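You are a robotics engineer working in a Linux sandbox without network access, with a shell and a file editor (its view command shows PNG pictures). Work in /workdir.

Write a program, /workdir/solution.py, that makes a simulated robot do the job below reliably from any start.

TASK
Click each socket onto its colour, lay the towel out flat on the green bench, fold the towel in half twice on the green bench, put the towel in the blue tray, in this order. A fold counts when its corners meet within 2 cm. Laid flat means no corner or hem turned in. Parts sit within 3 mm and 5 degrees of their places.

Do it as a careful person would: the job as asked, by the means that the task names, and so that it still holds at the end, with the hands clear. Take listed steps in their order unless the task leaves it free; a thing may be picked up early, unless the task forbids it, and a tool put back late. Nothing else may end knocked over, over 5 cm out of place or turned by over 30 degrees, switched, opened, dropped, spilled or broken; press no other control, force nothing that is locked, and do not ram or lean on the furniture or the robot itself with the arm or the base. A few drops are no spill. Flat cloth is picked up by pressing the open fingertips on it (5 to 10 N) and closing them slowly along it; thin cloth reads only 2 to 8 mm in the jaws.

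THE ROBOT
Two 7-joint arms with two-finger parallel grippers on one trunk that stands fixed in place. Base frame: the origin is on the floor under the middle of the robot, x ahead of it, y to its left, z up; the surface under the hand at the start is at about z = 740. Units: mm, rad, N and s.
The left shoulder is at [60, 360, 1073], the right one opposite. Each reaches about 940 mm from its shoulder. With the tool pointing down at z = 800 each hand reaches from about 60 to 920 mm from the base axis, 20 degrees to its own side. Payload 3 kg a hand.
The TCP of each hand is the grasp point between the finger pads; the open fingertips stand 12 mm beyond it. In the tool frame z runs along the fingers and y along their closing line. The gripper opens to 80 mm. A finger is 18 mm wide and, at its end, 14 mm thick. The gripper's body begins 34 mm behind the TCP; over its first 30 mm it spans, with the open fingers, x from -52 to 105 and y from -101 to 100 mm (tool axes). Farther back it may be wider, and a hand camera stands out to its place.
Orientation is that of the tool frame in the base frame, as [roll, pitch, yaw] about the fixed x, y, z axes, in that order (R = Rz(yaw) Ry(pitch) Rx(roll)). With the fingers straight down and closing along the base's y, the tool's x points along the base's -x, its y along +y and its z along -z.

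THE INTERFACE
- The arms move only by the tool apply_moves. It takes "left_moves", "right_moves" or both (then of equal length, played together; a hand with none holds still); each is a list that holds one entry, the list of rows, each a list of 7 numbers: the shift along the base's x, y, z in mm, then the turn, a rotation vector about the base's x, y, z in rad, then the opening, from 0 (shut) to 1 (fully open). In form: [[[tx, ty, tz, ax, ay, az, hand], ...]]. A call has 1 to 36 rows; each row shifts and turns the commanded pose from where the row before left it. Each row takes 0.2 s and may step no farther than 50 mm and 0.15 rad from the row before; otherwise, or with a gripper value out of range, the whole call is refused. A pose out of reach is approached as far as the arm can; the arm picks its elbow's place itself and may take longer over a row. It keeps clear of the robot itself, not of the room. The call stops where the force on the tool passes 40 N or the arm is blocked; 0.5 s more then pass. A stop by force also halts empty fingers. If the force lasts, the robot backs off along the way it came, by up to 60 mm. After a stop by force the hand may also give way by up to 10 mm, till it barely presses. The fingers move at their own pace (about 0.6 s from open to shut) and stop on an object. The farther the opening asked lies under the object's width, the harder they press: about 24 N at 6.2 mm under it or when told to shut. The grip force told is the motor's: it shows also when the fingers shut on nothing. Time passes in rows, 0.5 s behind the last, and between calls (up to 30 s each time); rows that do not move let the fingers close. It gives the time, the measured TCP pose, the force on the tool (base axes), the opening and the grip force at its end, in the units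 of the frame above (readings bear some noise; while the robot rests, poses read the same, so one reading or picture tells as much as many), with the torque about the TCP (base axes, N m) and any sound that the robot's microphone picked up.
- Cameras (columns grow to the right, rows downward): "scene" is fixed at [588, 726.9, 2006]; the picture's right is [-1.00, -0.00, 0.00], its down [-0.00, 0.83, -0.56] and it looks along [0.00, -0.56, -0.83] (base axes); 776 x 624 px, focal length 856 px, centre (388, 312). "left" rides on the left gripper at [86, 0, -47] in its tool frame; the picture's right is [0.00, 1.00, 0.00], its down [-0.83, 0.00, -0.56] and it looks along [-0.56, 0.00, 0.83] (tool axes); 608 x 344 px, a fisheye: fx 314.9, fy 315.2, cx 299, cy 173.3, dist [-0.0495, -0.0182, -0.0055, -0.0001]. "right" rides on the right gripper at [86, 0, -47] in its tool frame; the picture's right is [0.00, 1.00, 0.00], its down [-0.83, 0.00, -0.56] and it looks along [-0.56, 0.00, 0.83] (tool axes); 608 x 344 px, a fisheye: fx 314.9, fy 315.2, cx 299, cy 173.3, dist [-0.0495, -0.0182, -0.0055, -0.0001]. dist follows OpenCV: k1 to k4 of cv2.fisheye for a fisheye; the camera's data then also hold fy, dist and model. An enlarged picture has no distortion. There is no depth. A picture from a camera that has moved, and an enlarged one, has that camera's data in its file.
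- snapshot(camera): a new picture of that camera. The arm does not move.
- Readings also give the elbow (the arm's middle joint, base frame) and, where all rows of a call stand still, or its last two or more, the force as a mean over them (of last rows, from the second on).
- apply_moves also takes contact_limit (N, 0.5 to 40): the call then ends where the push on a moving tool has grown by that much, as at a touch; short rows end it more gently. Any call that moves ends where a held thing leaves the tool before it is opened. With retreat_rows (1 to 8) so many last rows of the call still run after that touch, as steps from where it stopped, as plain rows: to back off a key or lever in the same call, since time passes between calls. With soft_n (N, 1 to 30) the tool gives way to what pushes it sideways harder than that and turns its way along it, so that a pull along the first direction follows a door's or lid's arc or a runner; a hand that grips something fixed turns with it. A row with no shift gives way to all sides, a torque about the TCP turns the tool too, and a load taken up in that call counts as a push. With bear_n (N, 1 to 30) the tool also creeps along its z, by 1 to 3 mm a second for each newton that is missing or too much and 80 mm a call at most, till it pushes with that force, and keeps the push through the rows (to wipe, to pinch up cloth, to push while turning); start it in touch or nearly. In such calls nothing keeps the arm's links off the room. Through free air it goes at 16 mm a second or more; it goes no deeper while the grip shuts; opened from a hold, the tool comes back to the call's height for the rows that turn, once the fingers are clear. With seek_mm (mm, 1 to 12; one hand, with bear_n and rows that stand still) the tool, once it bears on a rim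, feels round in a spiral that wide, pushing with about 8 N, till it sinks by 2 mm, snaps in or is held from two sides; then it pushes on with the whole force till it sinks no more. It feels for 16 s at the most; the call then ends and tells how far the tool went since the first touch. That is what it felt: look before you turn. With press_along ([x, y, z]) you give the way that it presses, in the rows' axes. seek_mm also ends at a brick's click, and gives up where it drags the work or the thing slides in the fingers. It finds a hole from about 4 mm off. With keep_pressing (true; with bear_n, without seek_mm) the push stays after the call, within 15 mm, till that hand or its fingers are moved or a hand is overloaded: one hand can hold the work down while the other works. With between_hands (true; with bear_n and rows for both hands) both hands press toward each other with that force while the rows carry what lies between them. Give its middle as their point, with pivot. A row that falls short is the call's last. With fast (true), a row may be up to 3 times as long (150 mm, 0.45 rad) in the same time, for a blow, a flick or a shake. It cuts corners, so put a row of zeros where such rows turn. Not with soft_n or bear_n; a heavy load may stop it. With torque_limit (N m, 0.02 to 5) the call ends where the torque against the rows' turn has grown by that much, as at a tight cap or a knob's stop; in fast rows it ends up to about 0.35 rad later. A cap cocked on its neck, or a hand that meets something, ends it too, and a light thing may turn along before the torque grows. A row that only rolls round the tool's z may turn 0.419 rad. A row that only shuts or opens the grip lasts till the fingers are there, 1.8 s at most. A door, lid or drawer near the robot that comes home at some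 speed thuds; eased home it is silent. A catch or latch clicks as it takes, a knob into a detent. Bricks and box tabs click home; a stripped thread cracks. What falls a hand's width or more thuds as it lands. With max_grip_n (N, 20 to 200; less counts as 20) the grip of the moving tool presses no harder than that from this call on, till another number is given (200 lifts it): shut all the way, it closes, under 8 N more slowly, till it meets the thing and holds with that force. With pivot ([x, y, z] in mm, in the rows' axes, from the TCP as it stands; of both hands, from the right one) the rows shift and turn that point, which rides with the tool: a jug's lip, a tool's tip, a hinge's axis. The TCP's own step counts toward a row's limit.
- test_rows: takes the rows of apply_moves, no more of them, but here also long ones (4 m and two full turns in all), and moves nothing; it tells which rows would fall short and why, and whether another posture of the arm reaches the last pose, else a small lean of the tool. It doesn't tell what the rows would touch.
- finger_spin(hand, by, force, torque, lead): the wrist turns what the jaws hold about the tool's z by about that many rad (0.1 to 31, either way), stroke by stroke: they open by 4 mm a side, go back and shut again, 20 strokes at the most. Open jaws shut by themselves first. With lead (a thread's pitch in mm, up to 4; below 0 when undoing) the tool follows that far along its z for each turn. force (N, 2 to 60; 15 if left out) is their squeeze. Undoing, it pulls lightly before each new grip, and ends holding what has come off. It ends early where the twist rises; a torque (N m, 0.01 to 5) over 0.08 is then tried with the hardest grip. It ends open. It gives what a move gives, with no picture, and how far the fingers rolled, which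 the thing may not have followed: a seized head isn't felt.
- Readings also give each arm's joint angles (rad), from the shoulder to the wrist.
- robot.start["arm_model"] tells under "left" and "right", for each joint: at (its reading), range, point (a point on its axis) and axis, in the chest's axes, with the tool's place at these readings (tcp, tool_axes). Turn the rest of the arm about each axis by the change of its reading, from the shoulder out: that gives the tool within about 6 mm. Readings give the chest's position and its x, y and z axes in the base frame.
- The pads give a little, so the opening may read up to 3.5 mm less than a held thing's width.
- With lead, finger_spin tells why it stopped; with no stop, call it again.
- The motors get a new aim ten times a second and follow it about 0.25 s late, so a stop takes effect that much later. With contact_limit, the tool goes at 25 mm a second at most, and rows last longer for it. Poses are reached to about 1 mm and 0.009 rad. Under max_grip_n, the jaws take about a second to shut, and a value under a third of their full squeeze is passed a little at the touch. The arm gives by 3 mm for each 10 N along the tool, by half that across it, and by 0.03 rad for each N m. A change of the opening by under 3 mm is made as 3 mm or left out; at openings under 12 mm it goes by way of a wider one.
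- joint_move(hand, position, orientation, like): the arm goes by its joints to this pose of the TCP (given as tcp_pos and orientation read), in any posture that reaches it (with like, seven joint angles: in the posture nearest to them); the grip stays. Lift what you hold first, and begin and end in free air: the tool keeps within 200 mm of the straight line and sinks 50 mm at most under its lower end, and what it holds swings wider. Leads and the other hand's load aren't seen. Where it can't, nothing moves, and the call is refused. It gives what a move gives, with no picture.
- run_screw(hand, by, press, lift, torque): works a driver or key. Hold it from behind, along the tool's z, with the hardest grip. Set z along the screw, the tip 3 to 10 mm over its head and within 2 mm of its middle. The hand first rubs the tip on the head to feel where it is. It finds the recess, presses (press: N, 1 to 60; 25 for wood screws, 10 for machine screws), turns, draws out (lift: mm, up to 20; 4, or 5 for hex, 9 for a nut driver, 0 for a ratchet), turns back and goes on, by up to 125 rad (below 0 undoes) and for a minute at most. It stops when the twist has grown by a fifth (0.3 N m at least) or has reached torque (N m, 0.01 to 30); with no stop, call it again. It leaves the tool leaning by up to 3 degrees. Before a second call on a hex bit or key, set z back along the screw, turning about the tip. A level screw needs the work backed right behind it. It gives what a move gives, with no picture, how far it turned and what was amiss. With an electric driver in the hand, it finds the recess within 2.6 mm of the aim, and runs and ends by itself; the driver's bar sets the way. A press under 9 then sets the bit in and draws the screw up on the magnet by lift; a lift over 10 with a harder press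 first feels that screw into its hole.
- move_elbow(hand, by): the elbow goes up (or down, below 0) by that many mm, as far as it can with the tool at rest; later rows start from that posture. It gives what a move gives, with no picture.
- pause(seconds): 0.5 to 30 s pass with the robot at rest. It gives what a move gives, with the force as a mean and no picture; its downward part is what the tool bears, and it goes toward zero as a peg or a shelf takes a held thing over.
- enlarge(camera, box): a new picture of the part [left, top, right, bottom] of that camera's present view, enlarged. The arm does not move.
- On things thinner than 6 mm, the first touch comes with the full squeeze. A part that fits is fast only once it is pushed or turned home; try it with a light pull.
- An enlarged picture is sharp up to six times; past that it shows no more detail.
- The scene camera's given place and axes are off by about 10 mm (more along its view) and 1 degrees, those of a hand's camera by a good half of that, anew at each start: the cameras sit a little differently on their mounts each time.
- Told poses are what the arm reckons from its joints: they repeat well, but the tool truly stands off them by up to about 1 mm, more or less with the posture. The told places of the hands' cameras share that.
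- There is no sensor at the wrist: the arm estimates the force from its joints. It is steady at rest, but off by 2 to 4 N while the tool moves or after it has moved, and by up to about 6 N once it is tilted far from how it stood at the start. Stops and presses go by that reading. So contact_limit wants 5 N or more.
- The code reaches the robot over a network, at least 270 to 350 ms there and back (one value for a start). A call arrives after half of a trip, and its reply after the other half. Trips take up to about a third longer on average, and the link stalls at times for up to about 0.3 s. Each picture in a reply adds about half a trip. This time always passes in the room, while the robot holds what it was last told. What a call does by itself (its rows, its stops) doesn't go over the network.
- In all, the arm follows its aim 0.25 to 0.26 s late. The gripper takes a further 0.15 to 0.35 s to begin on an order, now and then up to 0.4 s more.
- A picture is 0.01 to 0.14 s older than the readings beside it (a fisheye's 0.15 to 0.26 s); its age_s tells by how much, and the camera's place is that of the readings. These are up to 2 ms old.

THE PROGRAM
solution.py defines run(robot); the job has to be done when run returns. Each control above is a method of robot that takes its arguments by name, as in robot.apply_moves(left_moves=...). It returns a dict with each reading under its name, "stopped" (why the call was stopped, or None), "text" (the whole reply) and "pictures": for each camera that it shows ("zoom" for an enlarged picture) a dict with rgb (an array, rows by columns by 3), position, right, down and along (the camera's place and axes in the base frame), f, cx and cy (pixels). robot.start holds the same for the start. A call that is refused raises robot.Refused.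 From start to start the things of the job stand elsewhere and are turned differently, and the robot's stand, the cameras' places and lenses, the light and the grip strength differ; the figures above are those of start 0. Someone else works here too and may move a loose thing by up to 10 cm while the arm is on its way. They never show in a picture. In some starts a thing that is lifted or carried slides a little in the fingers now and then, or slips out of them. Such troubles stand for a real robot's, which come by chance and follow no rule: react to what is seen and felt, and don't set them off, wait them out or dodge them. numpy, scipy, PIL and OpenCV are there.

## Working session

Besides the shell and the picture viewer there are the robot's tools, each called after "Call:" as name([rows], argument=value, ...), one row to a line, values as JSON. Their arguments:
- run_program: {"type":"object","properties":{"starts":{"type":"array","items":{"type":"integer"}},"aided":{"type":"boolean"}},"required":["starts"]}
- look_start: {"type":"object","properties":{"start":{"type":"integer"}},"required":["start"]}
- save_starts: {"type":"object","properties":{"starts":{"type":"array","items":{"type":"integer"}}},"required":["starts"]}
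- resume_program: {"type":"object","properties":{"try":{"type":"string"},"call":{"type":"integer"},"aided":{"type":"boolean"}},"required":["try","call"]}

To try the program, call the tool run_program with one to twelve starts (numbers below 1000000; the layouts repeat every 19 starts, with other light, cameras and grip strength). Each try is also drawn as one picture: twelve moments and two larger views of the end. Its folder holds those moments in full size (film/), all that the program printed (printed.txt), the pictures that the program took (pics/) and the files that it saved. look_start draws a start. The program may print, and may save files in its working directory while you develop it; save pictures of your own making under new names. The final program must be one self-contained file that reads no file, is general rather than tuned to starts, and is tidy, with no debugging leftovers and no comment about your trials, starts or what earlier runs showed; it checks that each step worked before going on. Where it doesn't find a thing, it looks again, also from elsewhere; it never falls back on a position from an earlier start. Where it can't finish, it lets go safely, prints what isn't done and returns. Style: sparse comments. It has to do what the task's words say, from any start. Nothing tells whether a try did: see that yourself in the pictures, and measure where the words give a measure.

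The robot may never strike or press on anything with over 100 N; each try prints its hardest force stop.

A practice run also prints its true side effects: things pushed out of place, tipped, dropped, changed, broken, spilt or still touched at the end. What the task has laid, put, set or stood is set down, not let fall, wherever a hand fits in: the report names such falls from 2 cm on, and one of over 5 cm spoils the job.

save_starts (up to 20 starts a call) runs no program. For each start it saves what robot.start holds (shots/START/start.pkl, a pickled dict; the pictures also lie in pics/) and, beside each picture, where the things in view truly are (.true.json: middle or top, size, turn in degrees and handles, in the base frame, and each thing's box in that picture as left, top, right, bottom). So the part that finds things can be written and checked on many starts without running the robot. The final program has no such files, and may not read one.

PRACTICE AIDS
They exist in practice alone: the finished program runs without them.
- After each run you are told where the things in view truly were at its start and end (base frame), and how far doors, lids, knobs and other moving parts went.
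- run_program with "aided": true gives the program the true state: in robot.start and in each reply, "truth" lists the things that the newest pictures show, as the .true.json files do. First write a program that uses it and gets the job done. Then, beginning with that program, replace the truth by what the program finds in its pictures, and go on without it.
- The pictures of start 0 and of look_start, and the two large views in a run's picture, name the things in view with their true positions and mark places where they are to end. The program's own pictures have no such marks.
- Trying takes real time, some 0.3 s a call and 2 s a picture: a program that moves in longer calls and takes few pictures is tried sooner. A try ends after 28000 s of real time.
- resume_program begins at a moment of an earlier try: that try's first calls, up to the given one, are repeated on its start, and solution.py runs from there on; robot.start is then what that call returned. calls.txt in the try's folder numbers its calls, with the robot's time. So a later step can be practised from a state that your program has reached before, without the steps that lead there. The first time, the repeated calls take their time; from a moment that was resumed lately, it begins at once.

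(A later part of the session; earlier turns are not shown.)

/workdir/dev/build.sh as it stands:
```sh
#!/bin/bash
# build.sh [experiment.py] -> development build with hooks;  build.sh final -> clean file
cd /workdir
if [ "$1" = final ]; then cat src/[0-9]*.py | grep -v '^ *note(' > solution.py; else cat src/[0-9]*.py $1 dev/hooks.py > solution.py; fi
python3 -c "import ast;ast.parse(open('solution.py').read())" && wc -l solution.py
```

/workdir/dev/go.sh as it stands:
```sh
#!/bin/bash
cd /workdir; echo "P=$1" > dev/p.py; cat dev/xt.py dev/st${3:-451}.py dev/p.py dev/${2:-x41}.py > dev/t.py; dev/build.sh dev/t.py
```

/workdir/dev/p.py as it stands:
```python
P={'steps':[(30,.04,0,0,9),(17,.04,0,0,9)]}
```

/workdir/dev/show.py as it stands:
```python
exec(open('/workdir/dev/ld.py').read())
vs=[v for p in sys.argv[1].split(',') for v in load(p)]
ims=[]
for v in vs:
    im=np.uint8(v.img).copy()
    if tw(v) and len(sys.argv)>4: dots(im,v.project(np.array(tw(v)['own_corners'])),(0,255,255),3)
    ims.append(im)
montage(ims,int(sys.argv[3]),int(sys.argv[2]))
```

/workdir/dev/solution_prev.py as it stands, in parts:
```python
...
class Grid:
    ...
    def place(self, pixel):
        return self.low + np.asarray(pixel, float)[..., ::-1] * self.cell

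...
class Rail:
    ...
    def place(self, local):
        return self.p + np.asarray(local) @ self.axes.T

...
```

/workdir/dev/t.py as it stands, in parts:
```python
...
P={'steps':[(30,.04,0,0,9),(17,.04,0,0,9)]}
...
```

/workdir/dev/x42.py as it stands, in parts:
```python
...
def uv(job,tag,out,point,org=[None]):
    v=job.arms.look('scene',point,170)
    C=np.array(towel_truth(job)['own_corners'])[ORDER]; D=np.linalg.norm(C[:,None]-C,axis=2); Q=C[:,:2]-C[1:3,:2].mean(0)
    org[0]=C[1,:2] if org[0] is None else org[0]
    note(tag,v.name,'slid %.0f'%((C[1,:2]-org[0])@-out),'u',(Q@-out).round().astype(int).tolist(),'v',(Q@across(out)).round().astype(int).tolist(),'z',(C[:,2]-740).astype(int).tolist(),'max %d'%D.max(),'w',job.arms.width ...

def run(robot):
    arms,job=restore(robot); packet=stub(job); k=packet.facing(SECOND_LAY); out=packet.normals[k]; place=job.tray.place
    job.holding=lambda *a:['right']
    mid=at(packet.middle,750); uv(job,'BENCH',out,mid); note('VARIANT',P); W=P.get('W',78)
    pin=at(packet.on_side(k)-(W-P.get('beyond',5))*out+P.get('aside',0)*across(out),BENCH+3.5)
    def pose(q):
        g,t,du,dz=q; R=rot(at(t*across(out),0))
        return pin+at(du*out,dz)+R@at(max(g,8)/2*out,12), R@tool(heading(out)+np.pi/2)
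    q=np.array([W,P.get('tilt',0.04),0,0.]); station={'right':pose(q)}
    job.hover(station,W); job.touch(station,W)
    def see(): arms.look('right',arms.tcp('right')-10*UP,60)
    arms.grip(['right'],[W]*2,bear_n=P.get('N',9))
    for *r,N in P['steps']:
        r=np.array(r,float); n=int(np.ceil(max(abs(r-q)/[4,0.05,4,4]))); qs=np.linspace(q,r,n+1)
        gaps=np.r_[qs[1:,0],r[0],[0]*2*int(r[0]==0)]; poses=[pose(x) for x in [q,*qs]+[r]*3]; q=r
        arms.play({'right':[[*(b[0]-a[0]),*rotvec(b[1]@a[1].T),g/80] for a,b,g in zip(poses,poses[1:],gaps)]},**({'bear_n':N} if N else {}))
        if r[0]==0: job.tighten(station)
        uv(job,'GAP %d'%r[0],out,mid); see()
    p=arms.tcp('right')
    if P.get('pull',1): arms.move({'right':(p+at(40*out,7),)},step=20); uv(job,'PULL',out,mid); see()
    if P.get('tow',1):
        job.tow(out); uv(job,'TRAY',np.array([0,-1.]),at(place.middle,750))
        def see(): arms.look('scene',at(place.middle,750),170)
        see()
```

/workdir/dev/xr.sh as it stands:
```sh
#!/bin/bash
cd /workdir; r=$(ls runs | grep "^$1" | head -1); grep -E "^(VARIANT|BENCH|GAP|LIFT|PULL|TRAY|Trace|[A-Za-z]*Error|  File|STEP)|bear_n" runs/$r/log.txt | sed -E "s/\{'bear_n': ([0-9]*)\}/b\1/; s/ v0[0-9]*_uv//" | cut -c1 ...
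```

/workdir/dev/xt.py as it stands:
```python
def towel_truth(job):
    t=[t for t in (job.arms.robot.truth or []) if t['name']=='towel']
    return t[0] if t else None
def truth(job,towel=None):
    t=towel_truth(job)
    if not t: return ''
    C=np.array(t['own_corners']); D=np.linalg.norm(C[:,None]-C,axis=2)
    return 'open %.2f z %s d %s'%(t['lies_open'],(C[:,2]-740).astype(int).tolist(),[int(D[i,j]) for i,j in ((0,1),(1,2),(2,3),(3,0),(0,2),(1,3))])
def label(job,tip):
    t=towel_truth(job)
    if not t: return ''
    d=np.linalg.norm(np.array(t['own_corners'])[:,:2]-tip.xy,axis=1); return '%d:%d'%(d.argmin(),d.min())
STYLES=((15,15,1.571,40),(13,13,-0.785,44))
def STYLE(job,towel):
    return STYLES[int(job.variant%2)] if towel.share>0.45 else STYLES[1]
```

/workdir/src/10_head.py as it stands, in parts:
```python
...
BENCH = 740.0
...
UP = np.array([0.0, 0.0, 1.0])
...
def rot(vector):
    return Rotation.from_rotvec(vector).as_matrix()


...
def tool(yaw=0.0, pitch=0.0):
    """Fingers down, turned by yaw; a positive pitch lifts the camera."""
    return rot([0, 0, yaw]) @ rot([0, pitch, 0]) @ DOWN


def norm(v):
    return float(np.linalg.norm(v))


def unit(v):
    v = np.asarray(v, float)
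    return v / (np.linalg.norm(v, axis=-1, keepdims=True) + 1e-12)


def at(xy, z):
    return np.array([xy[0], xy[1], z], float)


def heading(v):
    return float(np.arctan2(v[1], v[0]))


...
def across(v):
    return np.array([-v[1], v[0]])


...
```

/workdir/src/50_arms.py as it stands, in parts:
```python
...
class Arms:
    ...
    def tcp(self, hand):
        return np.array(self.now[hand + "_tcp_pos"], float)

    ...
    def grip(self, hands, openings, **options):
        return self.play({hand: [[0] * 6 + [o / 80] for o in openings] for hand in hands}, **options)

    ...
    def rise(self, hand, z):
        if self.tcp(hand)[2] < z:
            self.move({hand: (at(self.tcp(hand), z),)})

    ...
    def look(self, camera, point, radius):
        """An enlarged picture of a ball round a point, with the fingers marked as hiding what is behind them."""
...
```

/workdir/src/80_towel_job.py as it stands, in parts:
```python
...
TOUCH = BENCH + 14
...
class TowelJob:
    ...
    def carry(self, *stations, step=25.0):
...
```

View /workdir/dev/v.png

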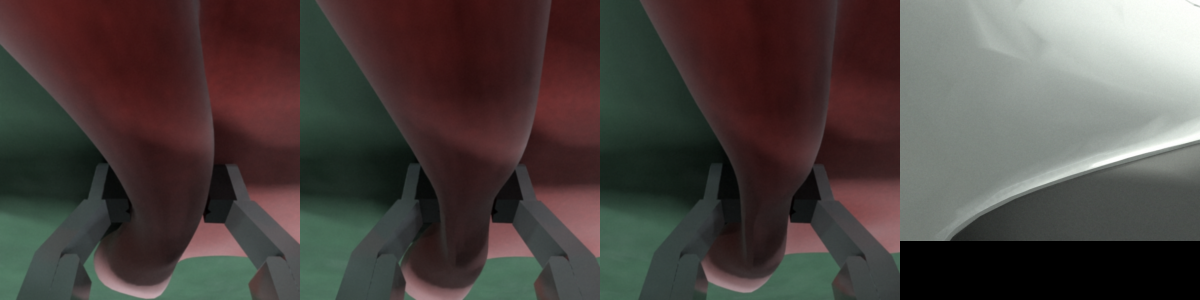

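```bash
cd /workdir; python3 - <<'E'
s=open('/workdir/dev/x42.py').read()
s=s.replace("v=job.arms.look('scene',point,170)","v=job.arms.look('right',job.arms.tcp('right')-10*UP,70)")
s=s.replace("def uv(","def see(").replace("uv(job","see(job")
s=s[:s.index("    p=arms.tcp('right')\n")].replace("    def see(): arms.look('right',arms.tcp('right')-10*UP,60)\n","").replace("; see()","").replace("see(job,'BENCH',out,mid); ","")
s+='''    into=min(np.r_[place.axes.T,-place.axes.T],key=lambda axis:axis[1]); p=arms.tcp('right'); tail=p[:2]-90*out
    for n,q in enumerate([p+at(40*out,P.get('first',7))]+[at(place.middle+a*into,TOUCH+h) for a,h in P.get('path',((-250,25),(-175,66),(-80,66),(10,42),(40,14)))]):
        stations=[]
        for r in np.linspace(p,q,int(norm(q-p)/20)+2)[1:]:
            tail=r[:2]+90*unit(tail-r[:2]); d=unit(r[:2]-tail); stations.append({'right':(r,rot(at(P.get('lean',0)*across(d),0))@tool(heading(d)+np.pi/2))})
        p=q; job.carry(*stations)
        if n in P.get('looks',range(9)): see(job,'STEP %d'%n,d,mid)
    arms.grip(['right'],[30]); arms.rise('right',BENCH+120); see(job,'TRAY',d,mid)
'''
open('/workdir/dev/x42.py','w').write(s)
E
sed -i 's/s\/ v0\[0-9\]\*_uv\/\//s\/ v0[0-9]*_(uv|see)\/\//' dev/xr.sh; cat dev/xr.sh
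dev/go.sh "{'steps':[(17,.04,0,0,9)]}" x42
```

```text
#!/bin/bash
cd /workdir; r=$(ls runs | grep "^$1" | head -1); grep -E "^(VARIANT|BENCH|GAP|LIFT|PULL|TRAY|Trace|[A-Za-z]*Error|  File|STEP)|bear_n" runs/$r/log.txt | sed -E "s/\{'bear_n': ([0-9]*)\}/b\1/; s/ v0[0-9]*_(uv|see)//" | cut -c1-130; python3 dev/show.py "$r/v*_see*" ${2:-330} 4
2189 solution.py
```

Call:
resume_program(try="078_start451", call=302, aided=true)

```text
start 451: the program ran to its end; ended at 581 s after 10 calls; force stops 0; side effects: towel tray was pushed out of place; shop towel is still touched; picture: runs/083_start451/film.png
truly, at the start (base frame, mm): socket rail middle [480.0, 125.0, 763.0], turned -90.0 degrees; banded socket middle [557.0, 181.0, 768.0], turned -86.0 degrees; banded socket middle [536.0, 243.0, 768.0], turned 33.0 degrees; banded socket middle [326.0, 215.0, 768.0], turned 79.0 degrees; banded socket middle [420.0, 231.0, 768.0], turned 112.0 degrees; banded socket middle [619.0, 203.0, 768.0], turned -90.0 degrees; banded socket middle [483.0, 207.0, 768.0], turned -166.0 degrees; banded socket middle [622.0, 254.0, 768.0], turned -24.0 degrees; banded socket middle [375.0, 197.0, 768.0], turned -107.0 degrees; towel middle [420.0, -139.0, 760.0], its own corners [[458.0, -167.0, 741.0], [490.0, -46.0, 741.0], [372.0, -78.0, 751.0], [394.0, -301.0, 741.0]], 31% lying open; green bench top [670.0, -160.0, 740.0], turned -90.0 degrees; towel tray top [475.0, -482.0, 744.0], turned -86.0 degrees; socket board middle [479.0, 183.0, 746.0], turned -90.0 degrees; blue tray middle [475.0, -482.0, 755.0], turned -86.0 degrees
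truly, at the end (base frame, mm): socket rail middle [481.0, 125.0, 763.0], turned -90.0 degrees; banded socket middle [338.0, 124.0, 782.0], turned -34.0 degrees; banded socket middle [374.0, 125.0, 782.0], turned 51.0 degrees; banded socket middle [411.0, 125.0, 782.0], turned 96.0 degrees; banded socket middle [449.0, 125.0, 782.0], turned 128.0 degrees; banded socket middle [489.0, 125.0, 782.0], turned -73.0 degrees; banded socket middle [531.0, 125.0, 782.0], turned -149.0 degrees; banded socket middle [575.0, 126.0, 782.0], turned -8.0 degrees; banded socket middle [622.0, 126.0, 782.0], turned -90.0 degrees; towel middle [490.0, -155.0, 747.0], its own corners [[515.0, -35.0, 743.0], [514.0, -32.0, 744.0], [522.0, -44.0, 746.0], [529.0, -44.0, 741.0]], 22% lying open; green bench top [670.0, -160.0, 740.0], turned -90.0 degrees; blue tray middle [558.0, -551.0, 755.0], turned -90.0 degrees; socket board middle [480.0, 183.0, 746.0], turned -90.0 degrees
Traceback (most recent call last):
  File "solution.py", line 2186, in run
    try: _run(_Spy(robot))
         ~~~~^^^^^^^^^^^^^
  File "solution.py", line 2143, in run
    p=q; job.carry(*stations)
         ~~~~~~~~~^^^^^^^^^^^
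  File "solution.py", line 1625, in carry
    raise Trouble("a hand did not get through with the towel")
<run_path>.Trouble: a hand did not get through with the towel
```

```bash
cd /workdir; dev/xr.sh 083 300
```

```text
VARIANT {'steps': [(17, 0.04, 0, 0, 9)]}
  #4 t=570 2 b9 (r [512.1,-185.6,754.7] (0 1 10) 77.50 0)  
  #5 t=579 17 b9 (r [495.8,-161.4,755.1] (3 -1 8) 19.10 9)  
GAP 17 slid 0 u (-3 2 -2 -15) v (6 0 0 7) z (5 4 2 1) max 18 w 19.10
Traceback (most recent call last):
  File "solution.py", line 2186, in run
  File "solution.py", line 2143, in run
  File "solution.py", line 1625, in carry
```

View /workdir/dev/v.png

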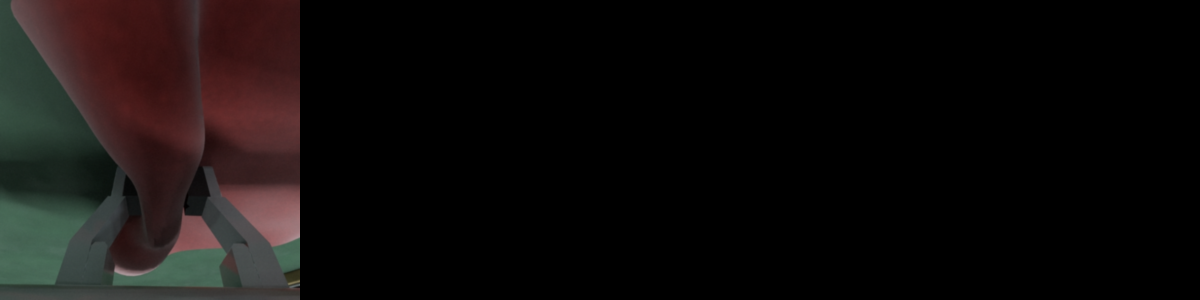

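```bash
cd /workdir; tail -16 runs/083_start451/log.txt | cut -c1-420
```

```text
  #5 t=579 17 {'bear_n': 9} (r [495.8,-161.4,755.1] (3 -1 8) 19.10 9)  
  #6 v001_see right
GAP 17 v001_see slid 0 u (-3 2 -2 -15) v (6 0 0 7) z (5 4 2 1) max 18 w 19.10
  #7 t=581 3  (r [516.5,-193.6,758.4] (0 1 0) 17.20 2) stopped in row 3 (right hand): the held thing left the tool; the commanded pose is now the measured one 
Traceback (most recent call last):
  File "solution.py", line 2186, in run
    try: _run(_Spy(robot))
         ~~~~^^^^^^^^^^^^^
  File "solution.py", line 2143, in run
    p=q; job.carry(*stations)
         ~~~~~~~~~^^^^^^^^^^^
  File "solution.py", line 1625, in carry
    raise Trouble("a hand did not get through with the towel")
<run_path>.Trouble: a hand did not get through with the towel

real time 53.75
```

```bash
cd /workdir; for r in 071 072 073 075 076 077; do echo "== $r"; grep -v -E "^  #" runs/${r}_*/log.txt | cut -c1-230 | head -12; done; cat dev/x34.py
```

```text
== 071
RESUMED 050_start408:127 412.00
VARIANT ({'W': 0, 'in': 25, 'from': 42, 'pull': 10, 'N': 2} {'W': 0, 'in': 25, 'from': 42, 'pull': 10, 'N': 2} {'W': 0, 'in': 25, 'from': 35, 'pull': 10, 'up': 3})
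BEFORE u (88 107 107 107) v (94 90 89 92) z (9 11 7 5) max 19
AFTER u (88 107 107 107) v (94 90 89 92) z (9 11 7 5) max 19
AFTER u (88 107 107 107) v (94 90 89 92) z (9 11 7 5) max 19
AFTER u (88 107 107 107) v (94 90 89 92) z (9 11 7 5) max 19
real time 45.25
== 072
RESUMED 050_start408:127 412.00
VARIANT ({'W': 0, 'in': 25, 'from': 42, 'pull': 10, 'z': 8} {'W': 0, 'in': 25, 'from': 42, 'pull': 10, 'z': 6} {'W': 0, 'in': 25, 'from': 35, 'pull': 10, 'z': 6, 'N': 3} {'W': 0, 'in': 25, 'from': 35, 'pull': 10, 'z': 6, 'N': 6})
BEFORE u (89 108 108 108) v (93 89 88 91) z (9 11 7 5) max 19
AFTER u (97 117 117 117) v (92 87 87 90) z (9 11 7 5) max 20
AFTER u (107 126 125 126) v (91 84 83 86) z (9 11 7 5) max 20
AFTER u (115 128 128 129) v (90 83 82 85) z (9 11 6 5) max 15
AFTER u (120 130 129 130) v (91 84 82 85) z (24 8 6 5) max 22
real time 99.68
== 073
RESUMED 050_start408:127 412.00
VARIANT ({'W': 16, 'in': 25, 'from': 12, 'z': 7} {'W': 16, 'in': 25, 'from': 32, 'z': 7} {'W': 16, 'in': 25, 'from': 52, 'z': 7} {'W': 16, 'in': 25, 'from': 72, 'z': 7} {'W': 16, 'in': 25, 'from': 20, 'z': 12, 'pull': 30})
BEFORE u (89 108 108 108) v (93 89 88 91) z (9 11 7 5) max 19
AFTER u (83 103 103 103) v (95 90 90 93) z (9 11 7 5) max 20
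AFTER u (83 103 103 103) v (95 90 90 93) z (9 11 7 5) max 20
AFTER u (83 103 103 103) v (95 90 90 93) z (9 11 7 5) max 20
AFTER u (83 103 103 103) v (95 90 90 93) z (9 11 7 5) max 20
AFTER u (83 103 103 103) v (95 90 90 93) z (9 11 7 5) max 20
real time 56.97
== 075
RESUMED 050_start408:127 370.80
BENCH v001_uv [573.0,20.0] u (-6 1 -1 -10) v (6 0 0 5) z (5 5 1 1) max 12 w 79.40
[542.2,-103.7] [0.5,-0.87] 306.00 126.00
STROKE v002_uv [563.0,36.0] u (-6 1 -1 -10) v (5 0 0 5) z (5 5 1 1) max 12 w 0.00
STROKE v003_uv [554.0,54.0] u (-6 1 -1 -10) v (6 0 0 5) z (5 6 1 1) max 12 w 0.00
SLID v004_uv [453.0,-9.0] u (-5 1 -1 -9) v (6 0 0 5) z (5 5 1 1) max 11 w 69.60
SLID v005_uv [453.0,-9.0] u (-4 1 -1 -9) v (5 0 0 5) z (5 5 1 1) max 11 w 79.80
real time 64.32
== 076
RESUMED 050_start408:127 370.80
BENCH v001_uv [573.0,20.0] u (-6 1 -1 -10) v (6 0 0 5) z (5 5 1 1) max 12 w 79.40
{'W': 56, 'N': 20}
SCOOPED v002_uv [572.0,22.0] u (-6 1 -1 -10) v (6 0 0 5) z (5 5 1 1) max 12 w 15.70
LIFT v005_uv [567.0,28.0] u (-10 1 -1 -9) v (5 0 0 5) z (5 6 1 1) max 11 w 12.60
PULL v008_uv [590.0,-14.0] u (-17 0 0 -8) v (0 0 0 5) z (6 6 1 1) max 18 w 8.40
real time 52.60
== 077
RESUMED 050_start408:127 412.00
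VARIANT {'W': 50, 'in': 55, 'from': 50, 'N': 3, 'steps': (20, 6, 6, 6, 6, -25)}
BEFORE u (86 105 105 105) v (96 92 91 94) z (9 11 7 5) max 19
[560.0,-519.0] [656.7,-411.1]
PUSH u (104 123 124 124) v (95 91 91 94) z (10 12 7 5) max 20
PUSH u (111 126 126 126) v (96 92 91 94) z (10 11 6 5) max 16
PUSH u (112 126 126 127) v (96 92 91 94) z (19 8 6 5) max 20
PUSH u (118 131 131 131) v (96 92 90 93) z (20 8 6 5) max 20
PUSH u (124 136 136 136) v (95 90 88 90) z (20 7 6 5) max 19
PUSH u (105 125 124 118) v (95 90 89 93) z (12 14 6 5) max 20
OFF u (106 126 126 120) v (96 91 89 93) z (9 10 5 5) max 21
real time 63.59
HARD_CAP=2000
ORDER=[1,2,3,0]
def uv(job,tag,out):
    job.arms.look('scene',at(job.tray.place.middle,750),170)
    C=np.array(towel_truth(job)['own_corners'])[ORDER]; D=np.linalg.norm(C[:,None]-C,axis=2); Q=C[:,:2]-job.tray.place.middle
    note(tag,'u',(Q@-out).round().astype(int).tolist(),'v',(Q@across(out)).round().astype(int).tolist(),'z',(C[:,2]-740).astype(int).tolist(),'max %d'%D.max())
def run(robot):
    arms,job=restore(robot); note('VARIANT',P); place=job.tray.place
    packet = Towel([job.tray.overlook(place.middle, yaw, -0.2, 240) for yaw in (0.3, 2.4)], place.middle, z=CLOTH + 5)
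    k=packet.facing([0,-1]); out=np.array([0,-1.]); uv(job,'BEFORE',out); back=-out; side=across(out); W=P['W']
    note(place.middle,packet.corners[(k+2)%4])
    xy=packet.corners[(k+2)%4]-P['in']*side-P['from']*back
    p,axes=min([(at(xy,TOUCH+8),tool(heading(back)+t)) for t in (0,np.pi)],key=lambda q:wrist_angle('right',q[0],lean_and_yaw('right',*q)[3])[1])
    arms.go('right',(at(arms.tcp('right'),BENCH+130),),(at(xy,HOVER+20),axes,W)); job.touch({'right':(p,axes)},W)
    arms.grip(['right'],[W]*5,bear_n=P['N'])
    for d in P['steps']:
        n=max(int(abs(d)/3),2); arms.play({'right':[[*d/n*back,0,0,0,0,W/80]]*n},bear_n=P['N']); uv(job,'PUSH',out)
    arms.rise('right',BENCH+100); uv(job,'OFF',out)
    job.tray.overlook(place.middle, 0.3, -0.2, 200); job.tray.overlook(place.middle, 2.4, -0.2, 200)
```

```bash
cd /workdir; dev/go.sh "{'steps':[(62,.04,0,0,9),(54,-.25,0,0,9),(38,-.3,0,0,9),(26,0.04,0,0,9),(0,0.04,0,0,9)],'looks':(0,2,5)}" x42
```

```text
2189 solution.py
```

Call:
resume_program(try="078_start451", call=302, aided=true)

```text
start 451: the program ran to its end; ended at 600 s after 29 calls; force stops 0; side effects: towel tray was pushed out of place; picture: runs/084_start451/film.png
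truly, at the start (base frame, mm): socket rail middle [480.0, 125.0, 763.0], turned -90.0 degrees; banded socket middle [557.0, 181.0, 768.0], turned -86.0 degrees; banded socket middle [536.0, 243.0, 768.0], turned 33.0 degrees; banded socket middle [326.0, 215.0, 768.0], turned 79.0 degrees; banded socket middle [420.0, 231.0, 768.0], turned 112.0 degrees; banded socket middle [619.0, 203.0, 768.0], turned -90.0 degrees; banded socket middle [483.0, 207.0, 768.0], turned -166.0 degrees; banded socket middle [622.0, 254.0, 768.0], turned -24.0 degrees; banded socket middle [375.0, 197.0, 768.0], turned -107.0 degrees; towel middle [420.0, -139.0, 760.0], its own corners [[458.0, -167.0, 741.0], [490.0, -46.0, 741.0], [372.0, -78.0, 751.0], [394.0, -301.0, 741.0]], 31% lying open; green bench top [670.0, -160.0, 740.0], turned -90.0 degrees; towel tray top [475.0, -482.0, 744.0], turned -86.0 degrees; socket board middle [479.0, 183.0, 746.0], turned -90.0 degrees; blue tray middle [475.0, -482.0, 755.0], turned -86.0 degrees
truly, at the end (base frame, mm): socket rail middle [481.0, 125.0, 763.0], turned -90.0 degrees; banded socket middle [338.0, 124.0, 782.0], turned -34.0 degrees; banded socket middle [374.0, 125.0, 782.0], turned 51.0 degrees; banded socket middle [411.0, 125.0, 782.0], turned 96.0 degrees; banded socket middle [449.0, 125.0, 782.0], turned 128.0 degrees; banded socket middle [489.0, 125.0, 782.0], turned -73.0 degrees; banded socket middle [531.0, 125.0, 782.0], turned -149.0 degrees; banded socket middle [575.0, 126.0, 782.0], turned -8.0 degrees; banded socket middle [622.0, 126.0, 782.0], turned -90.0 degrees; towel middle [559.0, -547.0, 750.0], its own corners [[638.0, -451.0, 747.0], [636.0, -450.0, 748.0], [644.0, -472.0, 750.0], [642.0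, -446.0, 745.0]], 25% lying open; green bench top [670.0, -160.0, 740.0], turned -90.0 degrees; towel tray top [558.0, -551.0, 744.0], turned -90.0 degrees; blue tray middle [558.0, -551.0, 755.0], turned -90.0 degrees; orange t-shirt middle [966.0, -534.0, 786.0], its own corners (two of the hem, then the upper outer ends) [[868.0, -491.0, 742.0], [900.0, -510.0, 741.0], [870.0, -574.0, 770.0], [870.0, -559.0, 744.0]], the middle of its top edge [1025.0, -555.0, 819.0], 12% lying open
```

```bash
cd /workdir; dev/xr.sh 084 330
```

```text
VARIANT {'steps': [(62, 0.04, 0, 0, 9), (54, -0.25, 0, 0, 9), (38, -0.3, 0, 0, 9), (26, 0.04, 0, 0, 9), (0, 0.04, 0, 0, 9)], 'look
  #4 t=570 2 b9 (r [512.5,-186.6,754.6] (-1 2 12) 77.50 0)  
  #5 t=572 5 b9 (r [509.0,-180.2,754.7] (1 0 10) 62.00 0)  
GAP 62 slid 0 u (-4 2 -2 -15) v (7 0 0 8) z (5 4 2 1) max 19 w 62.00
  #7 t=575 7 b9 (r [503.6,-172.2,764.1] (3 -1 13) 53.10 0)  
GAP 54 slid 0 u (-4 2 -2 -15) v (7 0 0 8) z (5 4 2 1) max 19 w 53.10
  #9 t=577 5 b9 (r [498.8,-164.9,764.1] (2 -1 13) 36.60 0)  
GAP 38 slid -1 u (-4 2 -2 -15) v (7 0 0 7) z (5 4 2 1) max 18 w 36.60
  #11 t=581 8 b9 (r [498.2,-164.0,758.8] (1 -2 12) 25.10 1)  
GAP 26 slid 3 u (-4 2 -2 -15) v (7 0 0 8) z (5 4 2 1) max 19 w 25.10
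  #13 t=585 10 b9 (r [493.2,-156.4,759.9] (3 0 8) 10.90 32)  
GAP 0 slid 19 u (-10 2 -2 -15) v (2 0 0 8) z (6 4 3 1) max 19 w 10.90
STEP 0 slid -14 u (-17 1 -1 -13) v (-2 0 0 8) z (6 4 3 1) max 18 w 6.60
STEP 2 slid -254 u (-17 1 -1 -12) v (-4 -1 1 8) z (6 4 3 1) max 18 w 6.60
STEP 5 slid -438 u (-23 1 -1 4) v (6 -1 1 4) z (9 8 7 5) max 27 w 6.30
TRAY slid -437 u (-22 1 -1 4) v (6 -1 1 5) z (10 8 7 5) max 26 w 30.40
```

View /workdir/dev/v.png

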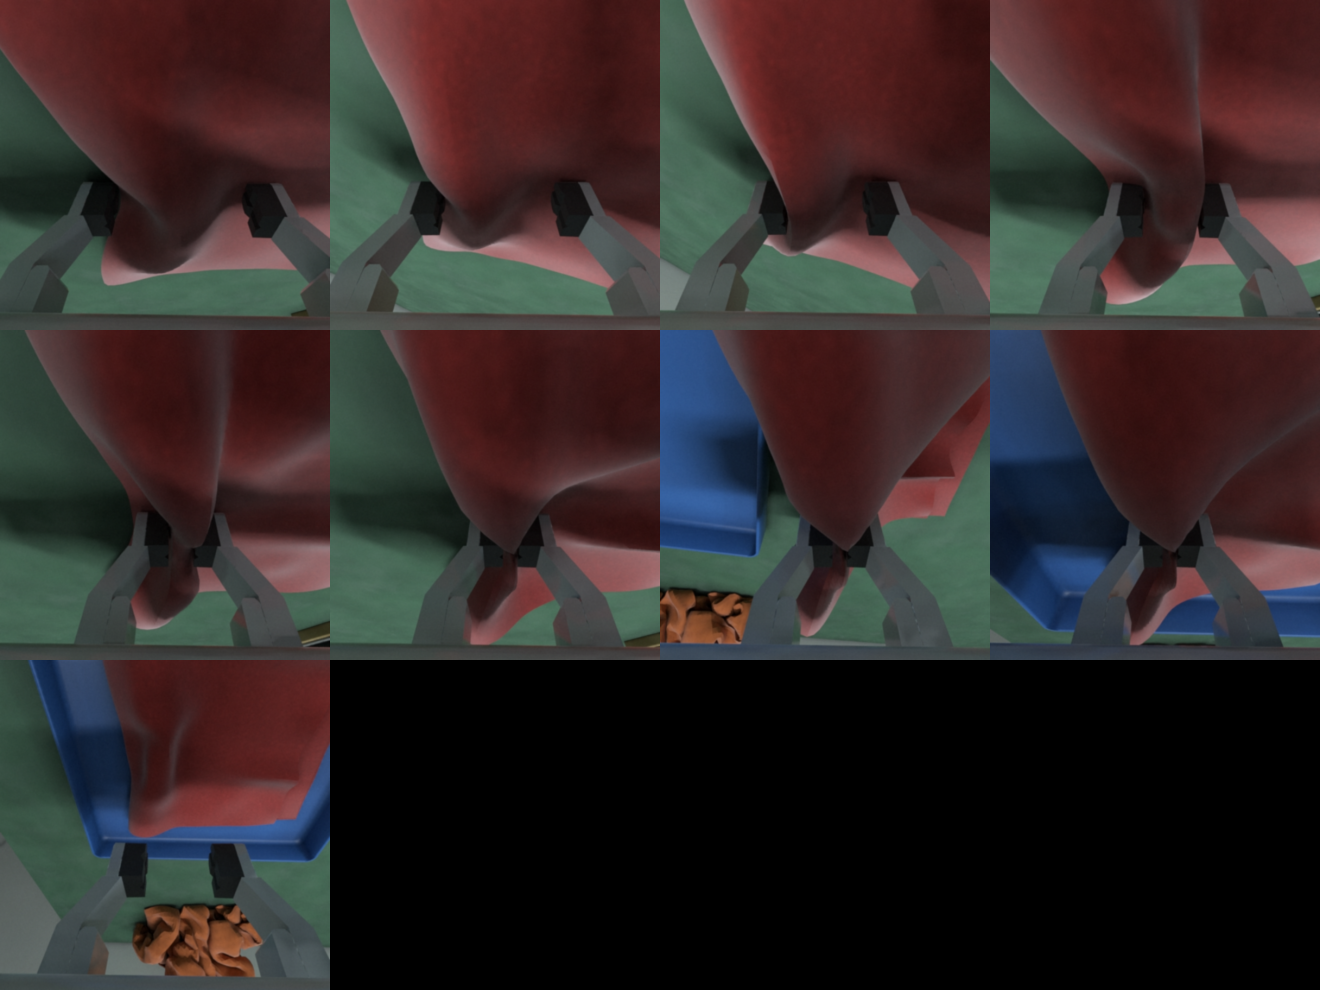

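```bash
cd /workdir; dev/go.sh "{'aside':45,'steps':[(0,0.04,0,0,9)],'looks':(0,2,4)}" x42
```

```text
2189 solution.py
```

Call:
resume_program(try="078_start451", call=302, aided=true)

```text
start 451: the program ran to its end; ended at 589 s after 21 calls; force stops 0; side effects: towel tray was pushed out of place; picture: runs/085_start451/film.png
truly, at the start (base frame, mm): socket rail middle [480.0, 125.0, 763.0], turned -90.0 degrees; banded socket middle [557.0, 181.0, 768.0], turned -86.0 degrees; banded socket middle [536.0, 243.0, 768.0], turned 33.0 degrees; banded socket middle [326.0, 215.0, 768.0], turned 79.0 degrees; banded socket middle [420.0, 231.0, 768.0], turned 112.0 degrees; banded socket middle [619.0, 203.0, 768.0], turned -90.0 degrees; banded socket middle [483.0, 207.0, 768.0], turned -166.0 degrees; banded socket middle [622.0, 254.0, 768.0], turned -24.0 degrees; banded socket middle [375.0, 197.0, 768.0], turned -107.0 degrees; towel middle [420.0, -139.0, 760.0], its own corners [[458.0, -167.0, 741.0], [490.0, -46.0, 741.0], [372.0, -78.0, 751.0], [394.0, -301.0, 741.0]], 31% lying open; green bench top [670.0, -160.0, 740.0], turned -90.0 degrees; towel tray top [475.0, -482.0, 744.0], turned -86.0 degrees; socket board middle [479.0, 183.0, 746.0], turned -90.0 degrees; blue tray middle [475.0, -482.0, 755.0], turned -86.0 degrees
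truly, at the end (base frame, mm): socket rail middle [481.0, 125.0, 763.0], turned -90.0 degrees; banded socket middle [338.0, 124.0, 782.0], turned -34.0 degrees; banded socket middle [374.0, 125.0, 782.0], turned 51.0 degrees; banded socket middle [411.0, 125.0, 782.0], turned 96.0 degrees; banded socket middle [449.0, 125.0, 782.0], turned 128.0 degrees; banded socket middle [489.0, 125.0, 782.0], turned -73.0 degrees; banded socket middle [531.0, 125.0, 782.0], turned -149.0 degrees; banded socket middle [575.0, 126.0, 782.0], turned -8.0 degrees; banded socket middle [622.0, 126.0, 782.0], turned -90.0 degrees; towel middle [532.0, -531.0, 754.0], its own corners [[634.0, -471.0, 746.0], [637.0, -472.0, 748.0], [646.0, -498.0, 748.0], [634.0, -479.0, 745.0]], 23% lying open; green bench top [670.0, -160.0, 740.0], turned -90.0 degrees; towel tray top [558.0, -551.0, 744.0], turned -90.0 degrees; blue tray middle [558.0, -551.0, 755.0], turned -90.0 degrees; orange t-shirt middle [966.0, -534.0, 786.0], its own corners (two of the hem, then the upper outer ends) [[868.0, -491.0, 742.0], [900.0, -510.0, 741.0], [870.0, -574.0, 770.0], [870.0, -559.0, 744.0]], the middle of its top edge [1025.0, -555.0, 819.0], 12% lying open
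```

```bash
cd /workdir; dev/xr.sh 085 330
```

```text
VARIANT {'aside': 45, 'steps': [(0, 0.04, 0, 0, 9)], 'looks': (0, 2, 4)}
  #4 t=568 2 b9 (r [550.4,-160.4,755.0] (0 1 10) 77.50 0)  
  #5 t=574 23 b9 (r [531.5,-132.4,755.7] (1 0 9) 8.60 29)  
GAP 0 slid 0 u (-11 2 -2 -16) v (8 0 0 7) z (6 4 2 1) max 18 w 8.60
STEP 0 slid -38 u (-20 -1 1 -14) v (6 1 -1 5) z (6 4 3 1) max 21 w 8.20
STEP 2 slid -298 u (-25 -1 1 -16) v (5 1 -1 0) z (2 4 3 1) max 26 w 7.90
STEP 4 slid -459 u (-28 -1 1 -7) v (8 1 -1 -1) z (8 8 6 5) max 29 w 7.90
TRAY slid -469 u (-27 -1 1 -7) v (10 1 -1 -2) z (8 8 6 5) max 29 w 30.00
```

View /workdir/dev/v.png

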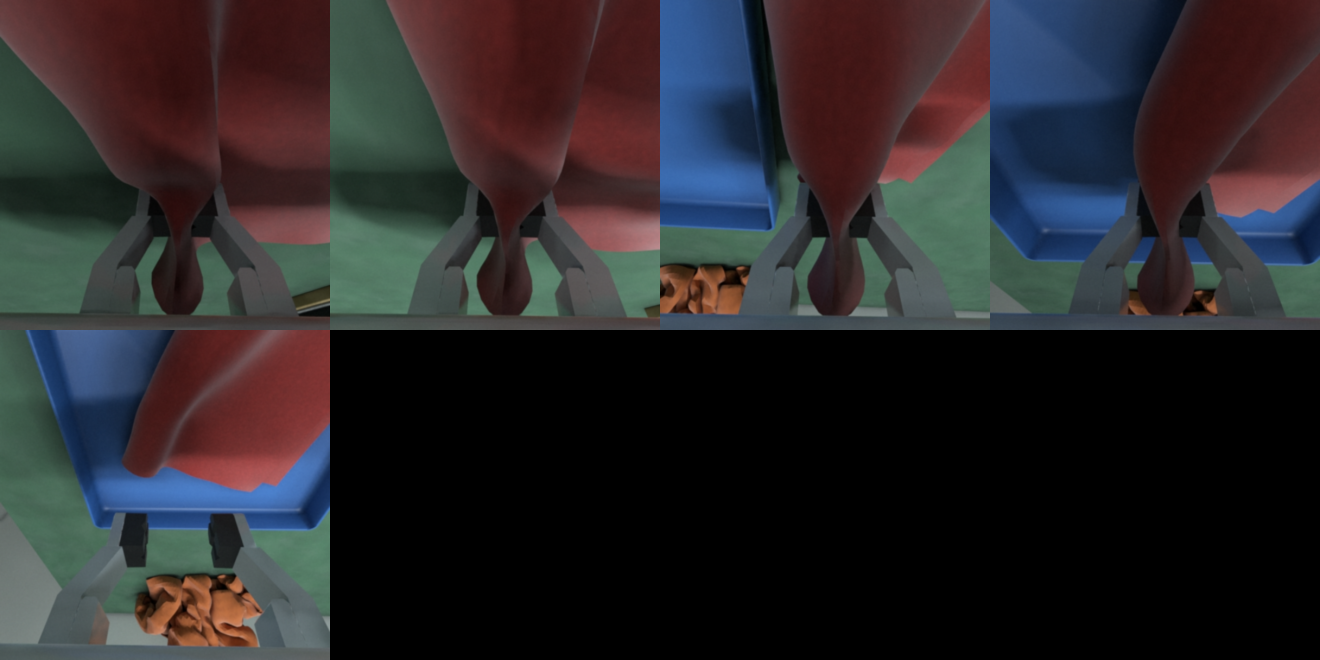

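```bash
cd /workdir; dev/go.sh "{'aside':-35,'steps':[(0,0.04,0,0,9)],'looks':(0,2,4)}" x42
```

```text
2189 solution.py
```

Call:
resume_program(try="078_start451", call=302, aided=true)

```text
start 451: the program ran to its end; ended at 589 s after 21 calls; force stops 0; side effects: towel tray was pushed out of place; picture: runs/086_start451/film.png
truly, at the start (base frame, mm): socket rail middle [480.0, 125.0, 763.0], turned -90.0 degrees; banded socket middle [557.0, 181.0, 768.0], turned -86.0 degrees; banded socket middle [536.0, 243.0, 768.0], turned 33.0 degrees; banded socket middle [326.0, 215.0, 768.0], turned 79.0 degrees; banded socket middle [420.0, 231.0, 768.0], turned 112.0 degrees; banded socket middle [619.0, 203.0, 768.0], turned -90.0 degrees; banded socket middle [483.0, 207.0, 768.0], turned -166.0 degrees; banded socket middle [622.0, 254.0, 768.0], turned -24.0 degrees; banded socket middle [375.0, 197.0, 768.0], turned -107.0 degrees; towel middle [420.0, -139.0, 760.0], its own corners [[458.0, -167.0, 741.0], [490.0, -46.0, 741.0], [372.0, -78.0, 751.0], [394.0, -301.0, 741.0]], 31% lying open; green bench top [670.0, -160.0, 740.0], turned -90.0 degrees; towel tray top [475.0, -482.0, 744.0], turned -86.0 degrees; socket board middle [479.0, 183.0, 746.0], turned -90.0 degrees; blue tray middle [475.0, -482.0, 755.0], turned -86.0 degrees
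truly, at the end (base frame, mm): socket rail middle [481.0, 125.0, 763.0], turned -90.0 degrees; banded socket middle [338.0, 124.0, 782.0], turned -34.0 degrees; banded socket middle [374.0, 125.0, 782.0], turned 51.0 degrees; banded socket middle [411.0, 125.0, 782.0], turned 96.0 degrees; banded socket middle [449.0, 125.0, 782.0], turned 128.0 degrees; banded socket middle [489.0, 125.0, 782.0], turned -73.0 degrees; banded socket middle [531.0, 125.0, 782.0], turned -149.0 degrees; banded socket middle [575.0, 126.0, 782.0], turned -8.0 degrees; banded socket middle [622.0, 126.0, 782.0], turned -90.0 degrees; towel middle [589.0, -553.0, 749.0], its own corners [[664.0, -456.0, 746.0], [666.0, -455.0, 748.0], [671.0, -461.0, 749.0], [668.0, -458.0, 745.0]], 24% lying open; green bench top [670.0, -160.0, 740.0], turned -90.0 degrees; towel tray top [558.0, -551.0, 744.0], turned -90.0 degrees; blue tray middle [558.0, -551.0, 755.0], turned -90.0 degrees; orange t-shirt middle [966.0, -534.0, 786.0], its own corners (two of the hem, then the upper outer ends) [[868.0, -491.0, 742.0], [900.0, -510.0, 741.0], [870.0, -574.0, 770.0], [870.0, -559.0, 744.0]], the middle of its top edge [1025.0, -555.0, 819.0], 12% lying open
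```

```bash
cd /workdir; dev/xr.sh 086 330
```

```text
VARIANT {'aside': -35, 'steps': [(0, 0.04, 0, 0, 9)], 'looks': (0, 2, 4)}
  #4 t=568 2 b9 (r [483.2,-205.0,754.7] (0 0 9) 77.50 0)  
  #5 t=573 23 b9 (r [464.5,-176.7,755.1] (1 0 9) 8.60 32)  
GAP 0 slid 0 u (-3 2 -2 -16) v (6 0 0 7) z (5 4 2 1) max 19 w 8.60
STEP 0 slid -31 u (-3 2 -2 -15) v (6 0 0 8) z (5 4 2 1) max 18 w 8.60
STEP 2 slid -272 u (-3 1 -1 -16) v (5 0 0 6) z (5 4 2 1) max 18 w 8.60
STEP 4 slid -431 u (-3 1 -1 -3) v (6 1 -1 2) z (9 8 6 5) max 7 w 8.20
TRAY slid -448 u (-6 0 0 -3) v (6 1 -1 3) z (9 8 6 5) max 9 w 30.40
```

View /workdir/dev/v.png

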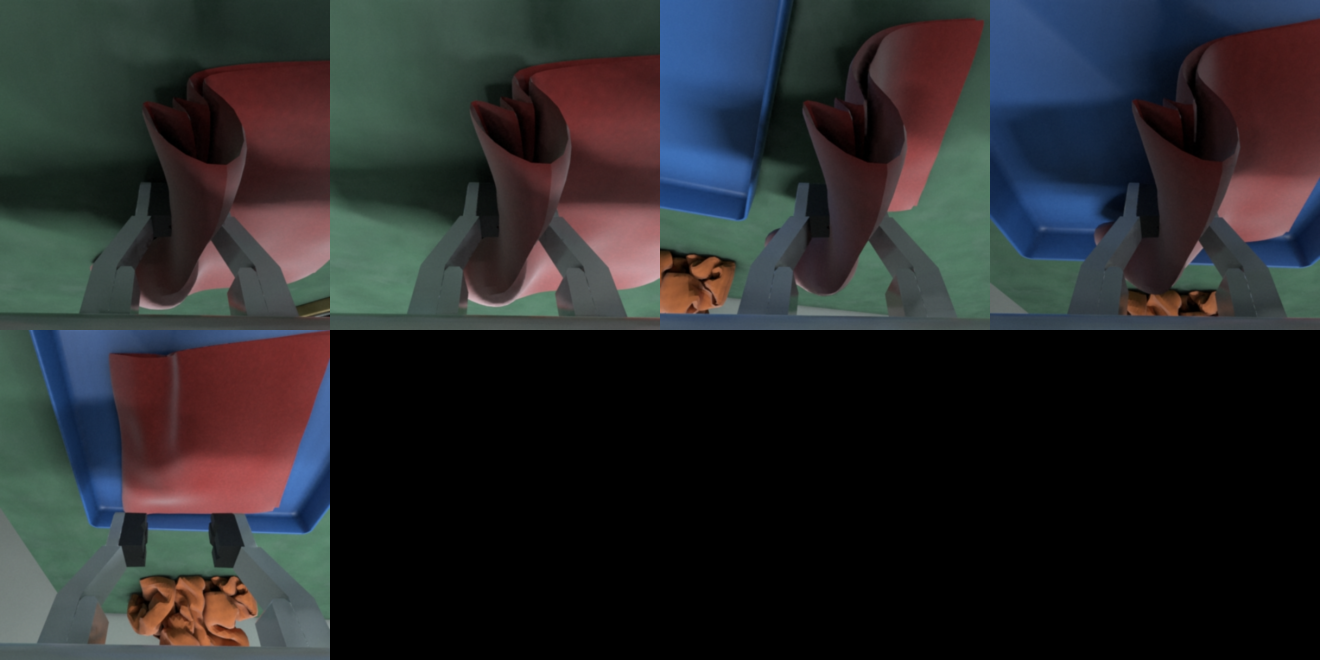

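```bash
cd /workdir; sed -i "s/at(place.middle+a\*into,TOUCH+h)/at(place.middle+a*into+P.get('aside',0)*across(into),TOUCH+h)/" dev/x42.py; dev/go.sh "{'aside':-52,'steps':[(0,0.04,0,0,9)],'looks':(2,)}" x42
```

```text
2189 solution.py
```

Call:
resume_program(try="078_start451", call=302, aided=true)

```text
start 451: the program ran to its end; ended at 588 s after 19 calls; force stops 0; side effects: towel tray was pushed out of place; picture: runs/087_start451/film.png
truly, at the start (base frame, mm): socket rail middle [480.0, 125.0, 763.0], turned -90.0 degrees; banded socket middle [557.0, 181.0, 768.0], turned -86.0 degrees; banded socket middle [536.0, 243.0, 768.0], turned 33.0 degrees; banded socket middle [326.0, 215.0, 768.0], turned 79.0 degrees; banded socket middle [420.0, 231.0, 768.0], turned 112.0 degrees; banded socket middle [619.0, 203.0, 768.0], turned -90.0 degrees; banded socket middle [483.0, 207.0, 768.0], turned -166.0 degrees; banded socket middle [622.0, 254.0, 768.0], turned -24.0 degrees; banded socket middle [375.0, 197.0, 768.0], turned -107.0 degrees; towel middle [420.0, -139.0, 760.0], its own corners [[458.0, -167.0, 741.0], [490.0, -46.0, 741.0], [372.0, -78.0, 751.0], [394.0, -301.0, 741.0]], 31% lying open; green bench top [670.0, -160.0, 740.0], turned -90.0 degrees; towel tray top [475.0, -482.0, 744.0], turned -86.0 degrees; socket board middle [479.0, 183.0, 746.0], turned -90.0 degrees; blue tray middle [475.0, -482.0, 755.0], turned -86.0 degrees
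truly, at the end (base frame, mm): socket rail middle [481.0, 125.0, 763.0], turned -90.0 degrees; banded socket middle [338.0, 124.0, 782.0], turned -34.0 degrees; banded socket middle [374.0, 125.0, 782.0], turned 51.0 degrees; banded socket middle [411.0, 125.0, 782.0], turned 96.0 degrees; banded socket middle [449.0, 125.0, 782.0], turned 128.0 degrees; banded socket middle [489.0, 125.0, 782.0], turned -73.0 degrees; banded socket middle [531.0, 125.0, 782.0], turned -149.0 degrees; banded socket middle [575.0, 126.0, 782.0], turned -8.0 degrees; banded socket middle [622.0, 126.0, 782.0], turned -90.0 degrees; towel middle [552.0, -549.0, 749.0], its own corners [[611.0, -440.0, 747.0], [614.0, -440.0, 748.0], [619.0, -444.0, 749.0], [616.0, -442.0, 745.0]], 25% lying open; green bench top [670.0, -160.0, 740.0], turned -90.0 degrees; towel tray top [558.0, -551.0, 744.0], turned -90.0 degrees; blue tray middle [558.0, -551.0, 755.0], turned -90.0 degrees
```

```bash
cd /workdir; dev/xr.sh 087 330; dev/go.sh "{'aside':-24,'steps':[(0,0.04,0,0,9)],'looks':(2,)}" x42
```

```text
VARIANT {'aside': -52, 'steps': [(0, 0.04, 0, 0, 9)], 'looks': (2,)}
  #4 t=568 2 b9 (r [469.1,-215.8,755.1] (1 1 6) 76.60 0)  
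  #5 t=574 23 b9 (r [450.5,-186.5,755.1] (1 1 9) 9.60 30)  
GAP 0 slid 0 u (-2 2 -2 -15) v (6 0 0 8) z (5 4 2 1) max 19 w 9.60
STEP 2 slid -234 u (-2 1 -1 -14) v (6 0 0 10) z (5 4 2 1) max 17 w 8.90
TRAY slid -427 u (-4 0 0 -2) v (6 1 -1 3) z (9 8 7 5) max 9 w 30.00
2189 solution.py
```

View /workdir/dev/v.png

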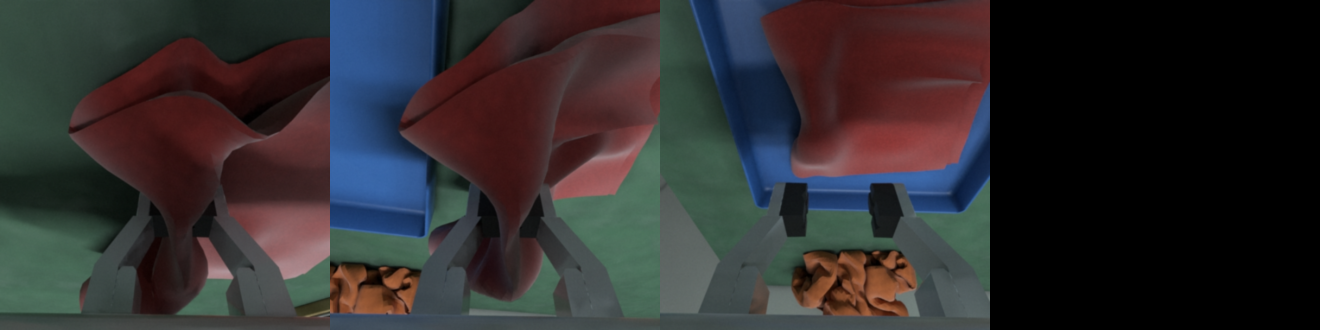

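Call:
resume_program(try="078_start451", call=302, aided=true)

```text
start 451: the program ran to its end; ended at 588 s after 19 calls; force stops 0; side effects: towel tray was pushed out of place; picture: runs/088_start451/film.png
truly, at the start (base frame, mm): socket rail middle [480.0, 125.0, 763.0], turned -90.0 degrees; banded socket middle [557.0, 181.0, 768.0], turned -86.0 degrees; banded socket middle [536.0, 243.0, 768.0], turned 33.0 degrees; banded socket middle [326.0, 215.0, 768.0], turned 79.0 degrees; banded socket middle [420.0, 231.0, 768.0], turned 112.0 degrees; banded socket middle [619.0, 203.0, 768.0], turned -90.0 degrees; banded socket middle [483.0, 207.0, 768.0], turned -166.0 degrees; banded socket middle [622.0, 254.0, 768.0], turned -24.0 degrees; banded socket middle [375.0, 197.0, 768.0], turned -107.0 degrees; towel middle [420.0, -139.0, 760.0], its own corners [[458.0, -167.0, 741.0], [490.0, -46.0, 741.0], [372.0, -78.0, 751.0], [394.0, -301.0, 741.0]], 31% lying open; green bench top [670.0, -160.0, 740.0], turned -90.0 degrees; towel tray top [475.0, -482.0, 744.0], turned -86.0 degrees; socket board middle [479.0, 183.0, 746.0], turned -90.0 degrees; blue tray middle [475.0, -482.0, 755.0], turned -86.0 degrees
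truly, at the end (base frame, mm): socket rail middle [481.0, 125.0, 763.0], turned -90.0 degrees; banded socket middle [338.0, 124.0, 782.0], turned -34.0 degrees; banded socket middle [374.0, 125.0, 782.0], turned 51.0 degrees; banded socket middle [411.0, 125.0, 782.0], turned 96.0 degrees; banded socket middle [449.0, 125.0, 782.0], turned 128.0 degrees; banded socket middle [489.0, 125.0, 782.0], turned -73.0 degrees; banded socket middle [531.0, 125.0, 782.0], turned -149.0 degrees; banded socket middle [575.0, 126.0, 782.0], turned -8.0 degrees; banded socket middle [622.0, 126.0, 782.0], turned -90.0 degrees; towel middle [548.0, -544.0, 750.0], its own corners [[621.0, -444.0, 747.0], [620.0, -443.0, 748.0], [628.0, -457.0, 750.0], [626.0, -447.0, 745.0]], 25% lying open; green bench top [670.0, -160.0, 740.0], turned -90.0 degrees; towel tray top [558.0, -551.0, 744.0], turned -90.0 degrees; blue tray middle [558.0, -551.0, 755.0], turned -90.0 degrees; orange t-shirt middle [966.0, -534.0, 786.0], its own corners (two of the hem, then the upper outer ends) [[868.0, -491.0, 742.0], [900.0, -510.0, 741.0], [870.0, -574.0, 770.0], [870.0, -559.0, 744.0]], the middle of its top edge [1025.0, -555.0, 819.0], 12% lying open
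```

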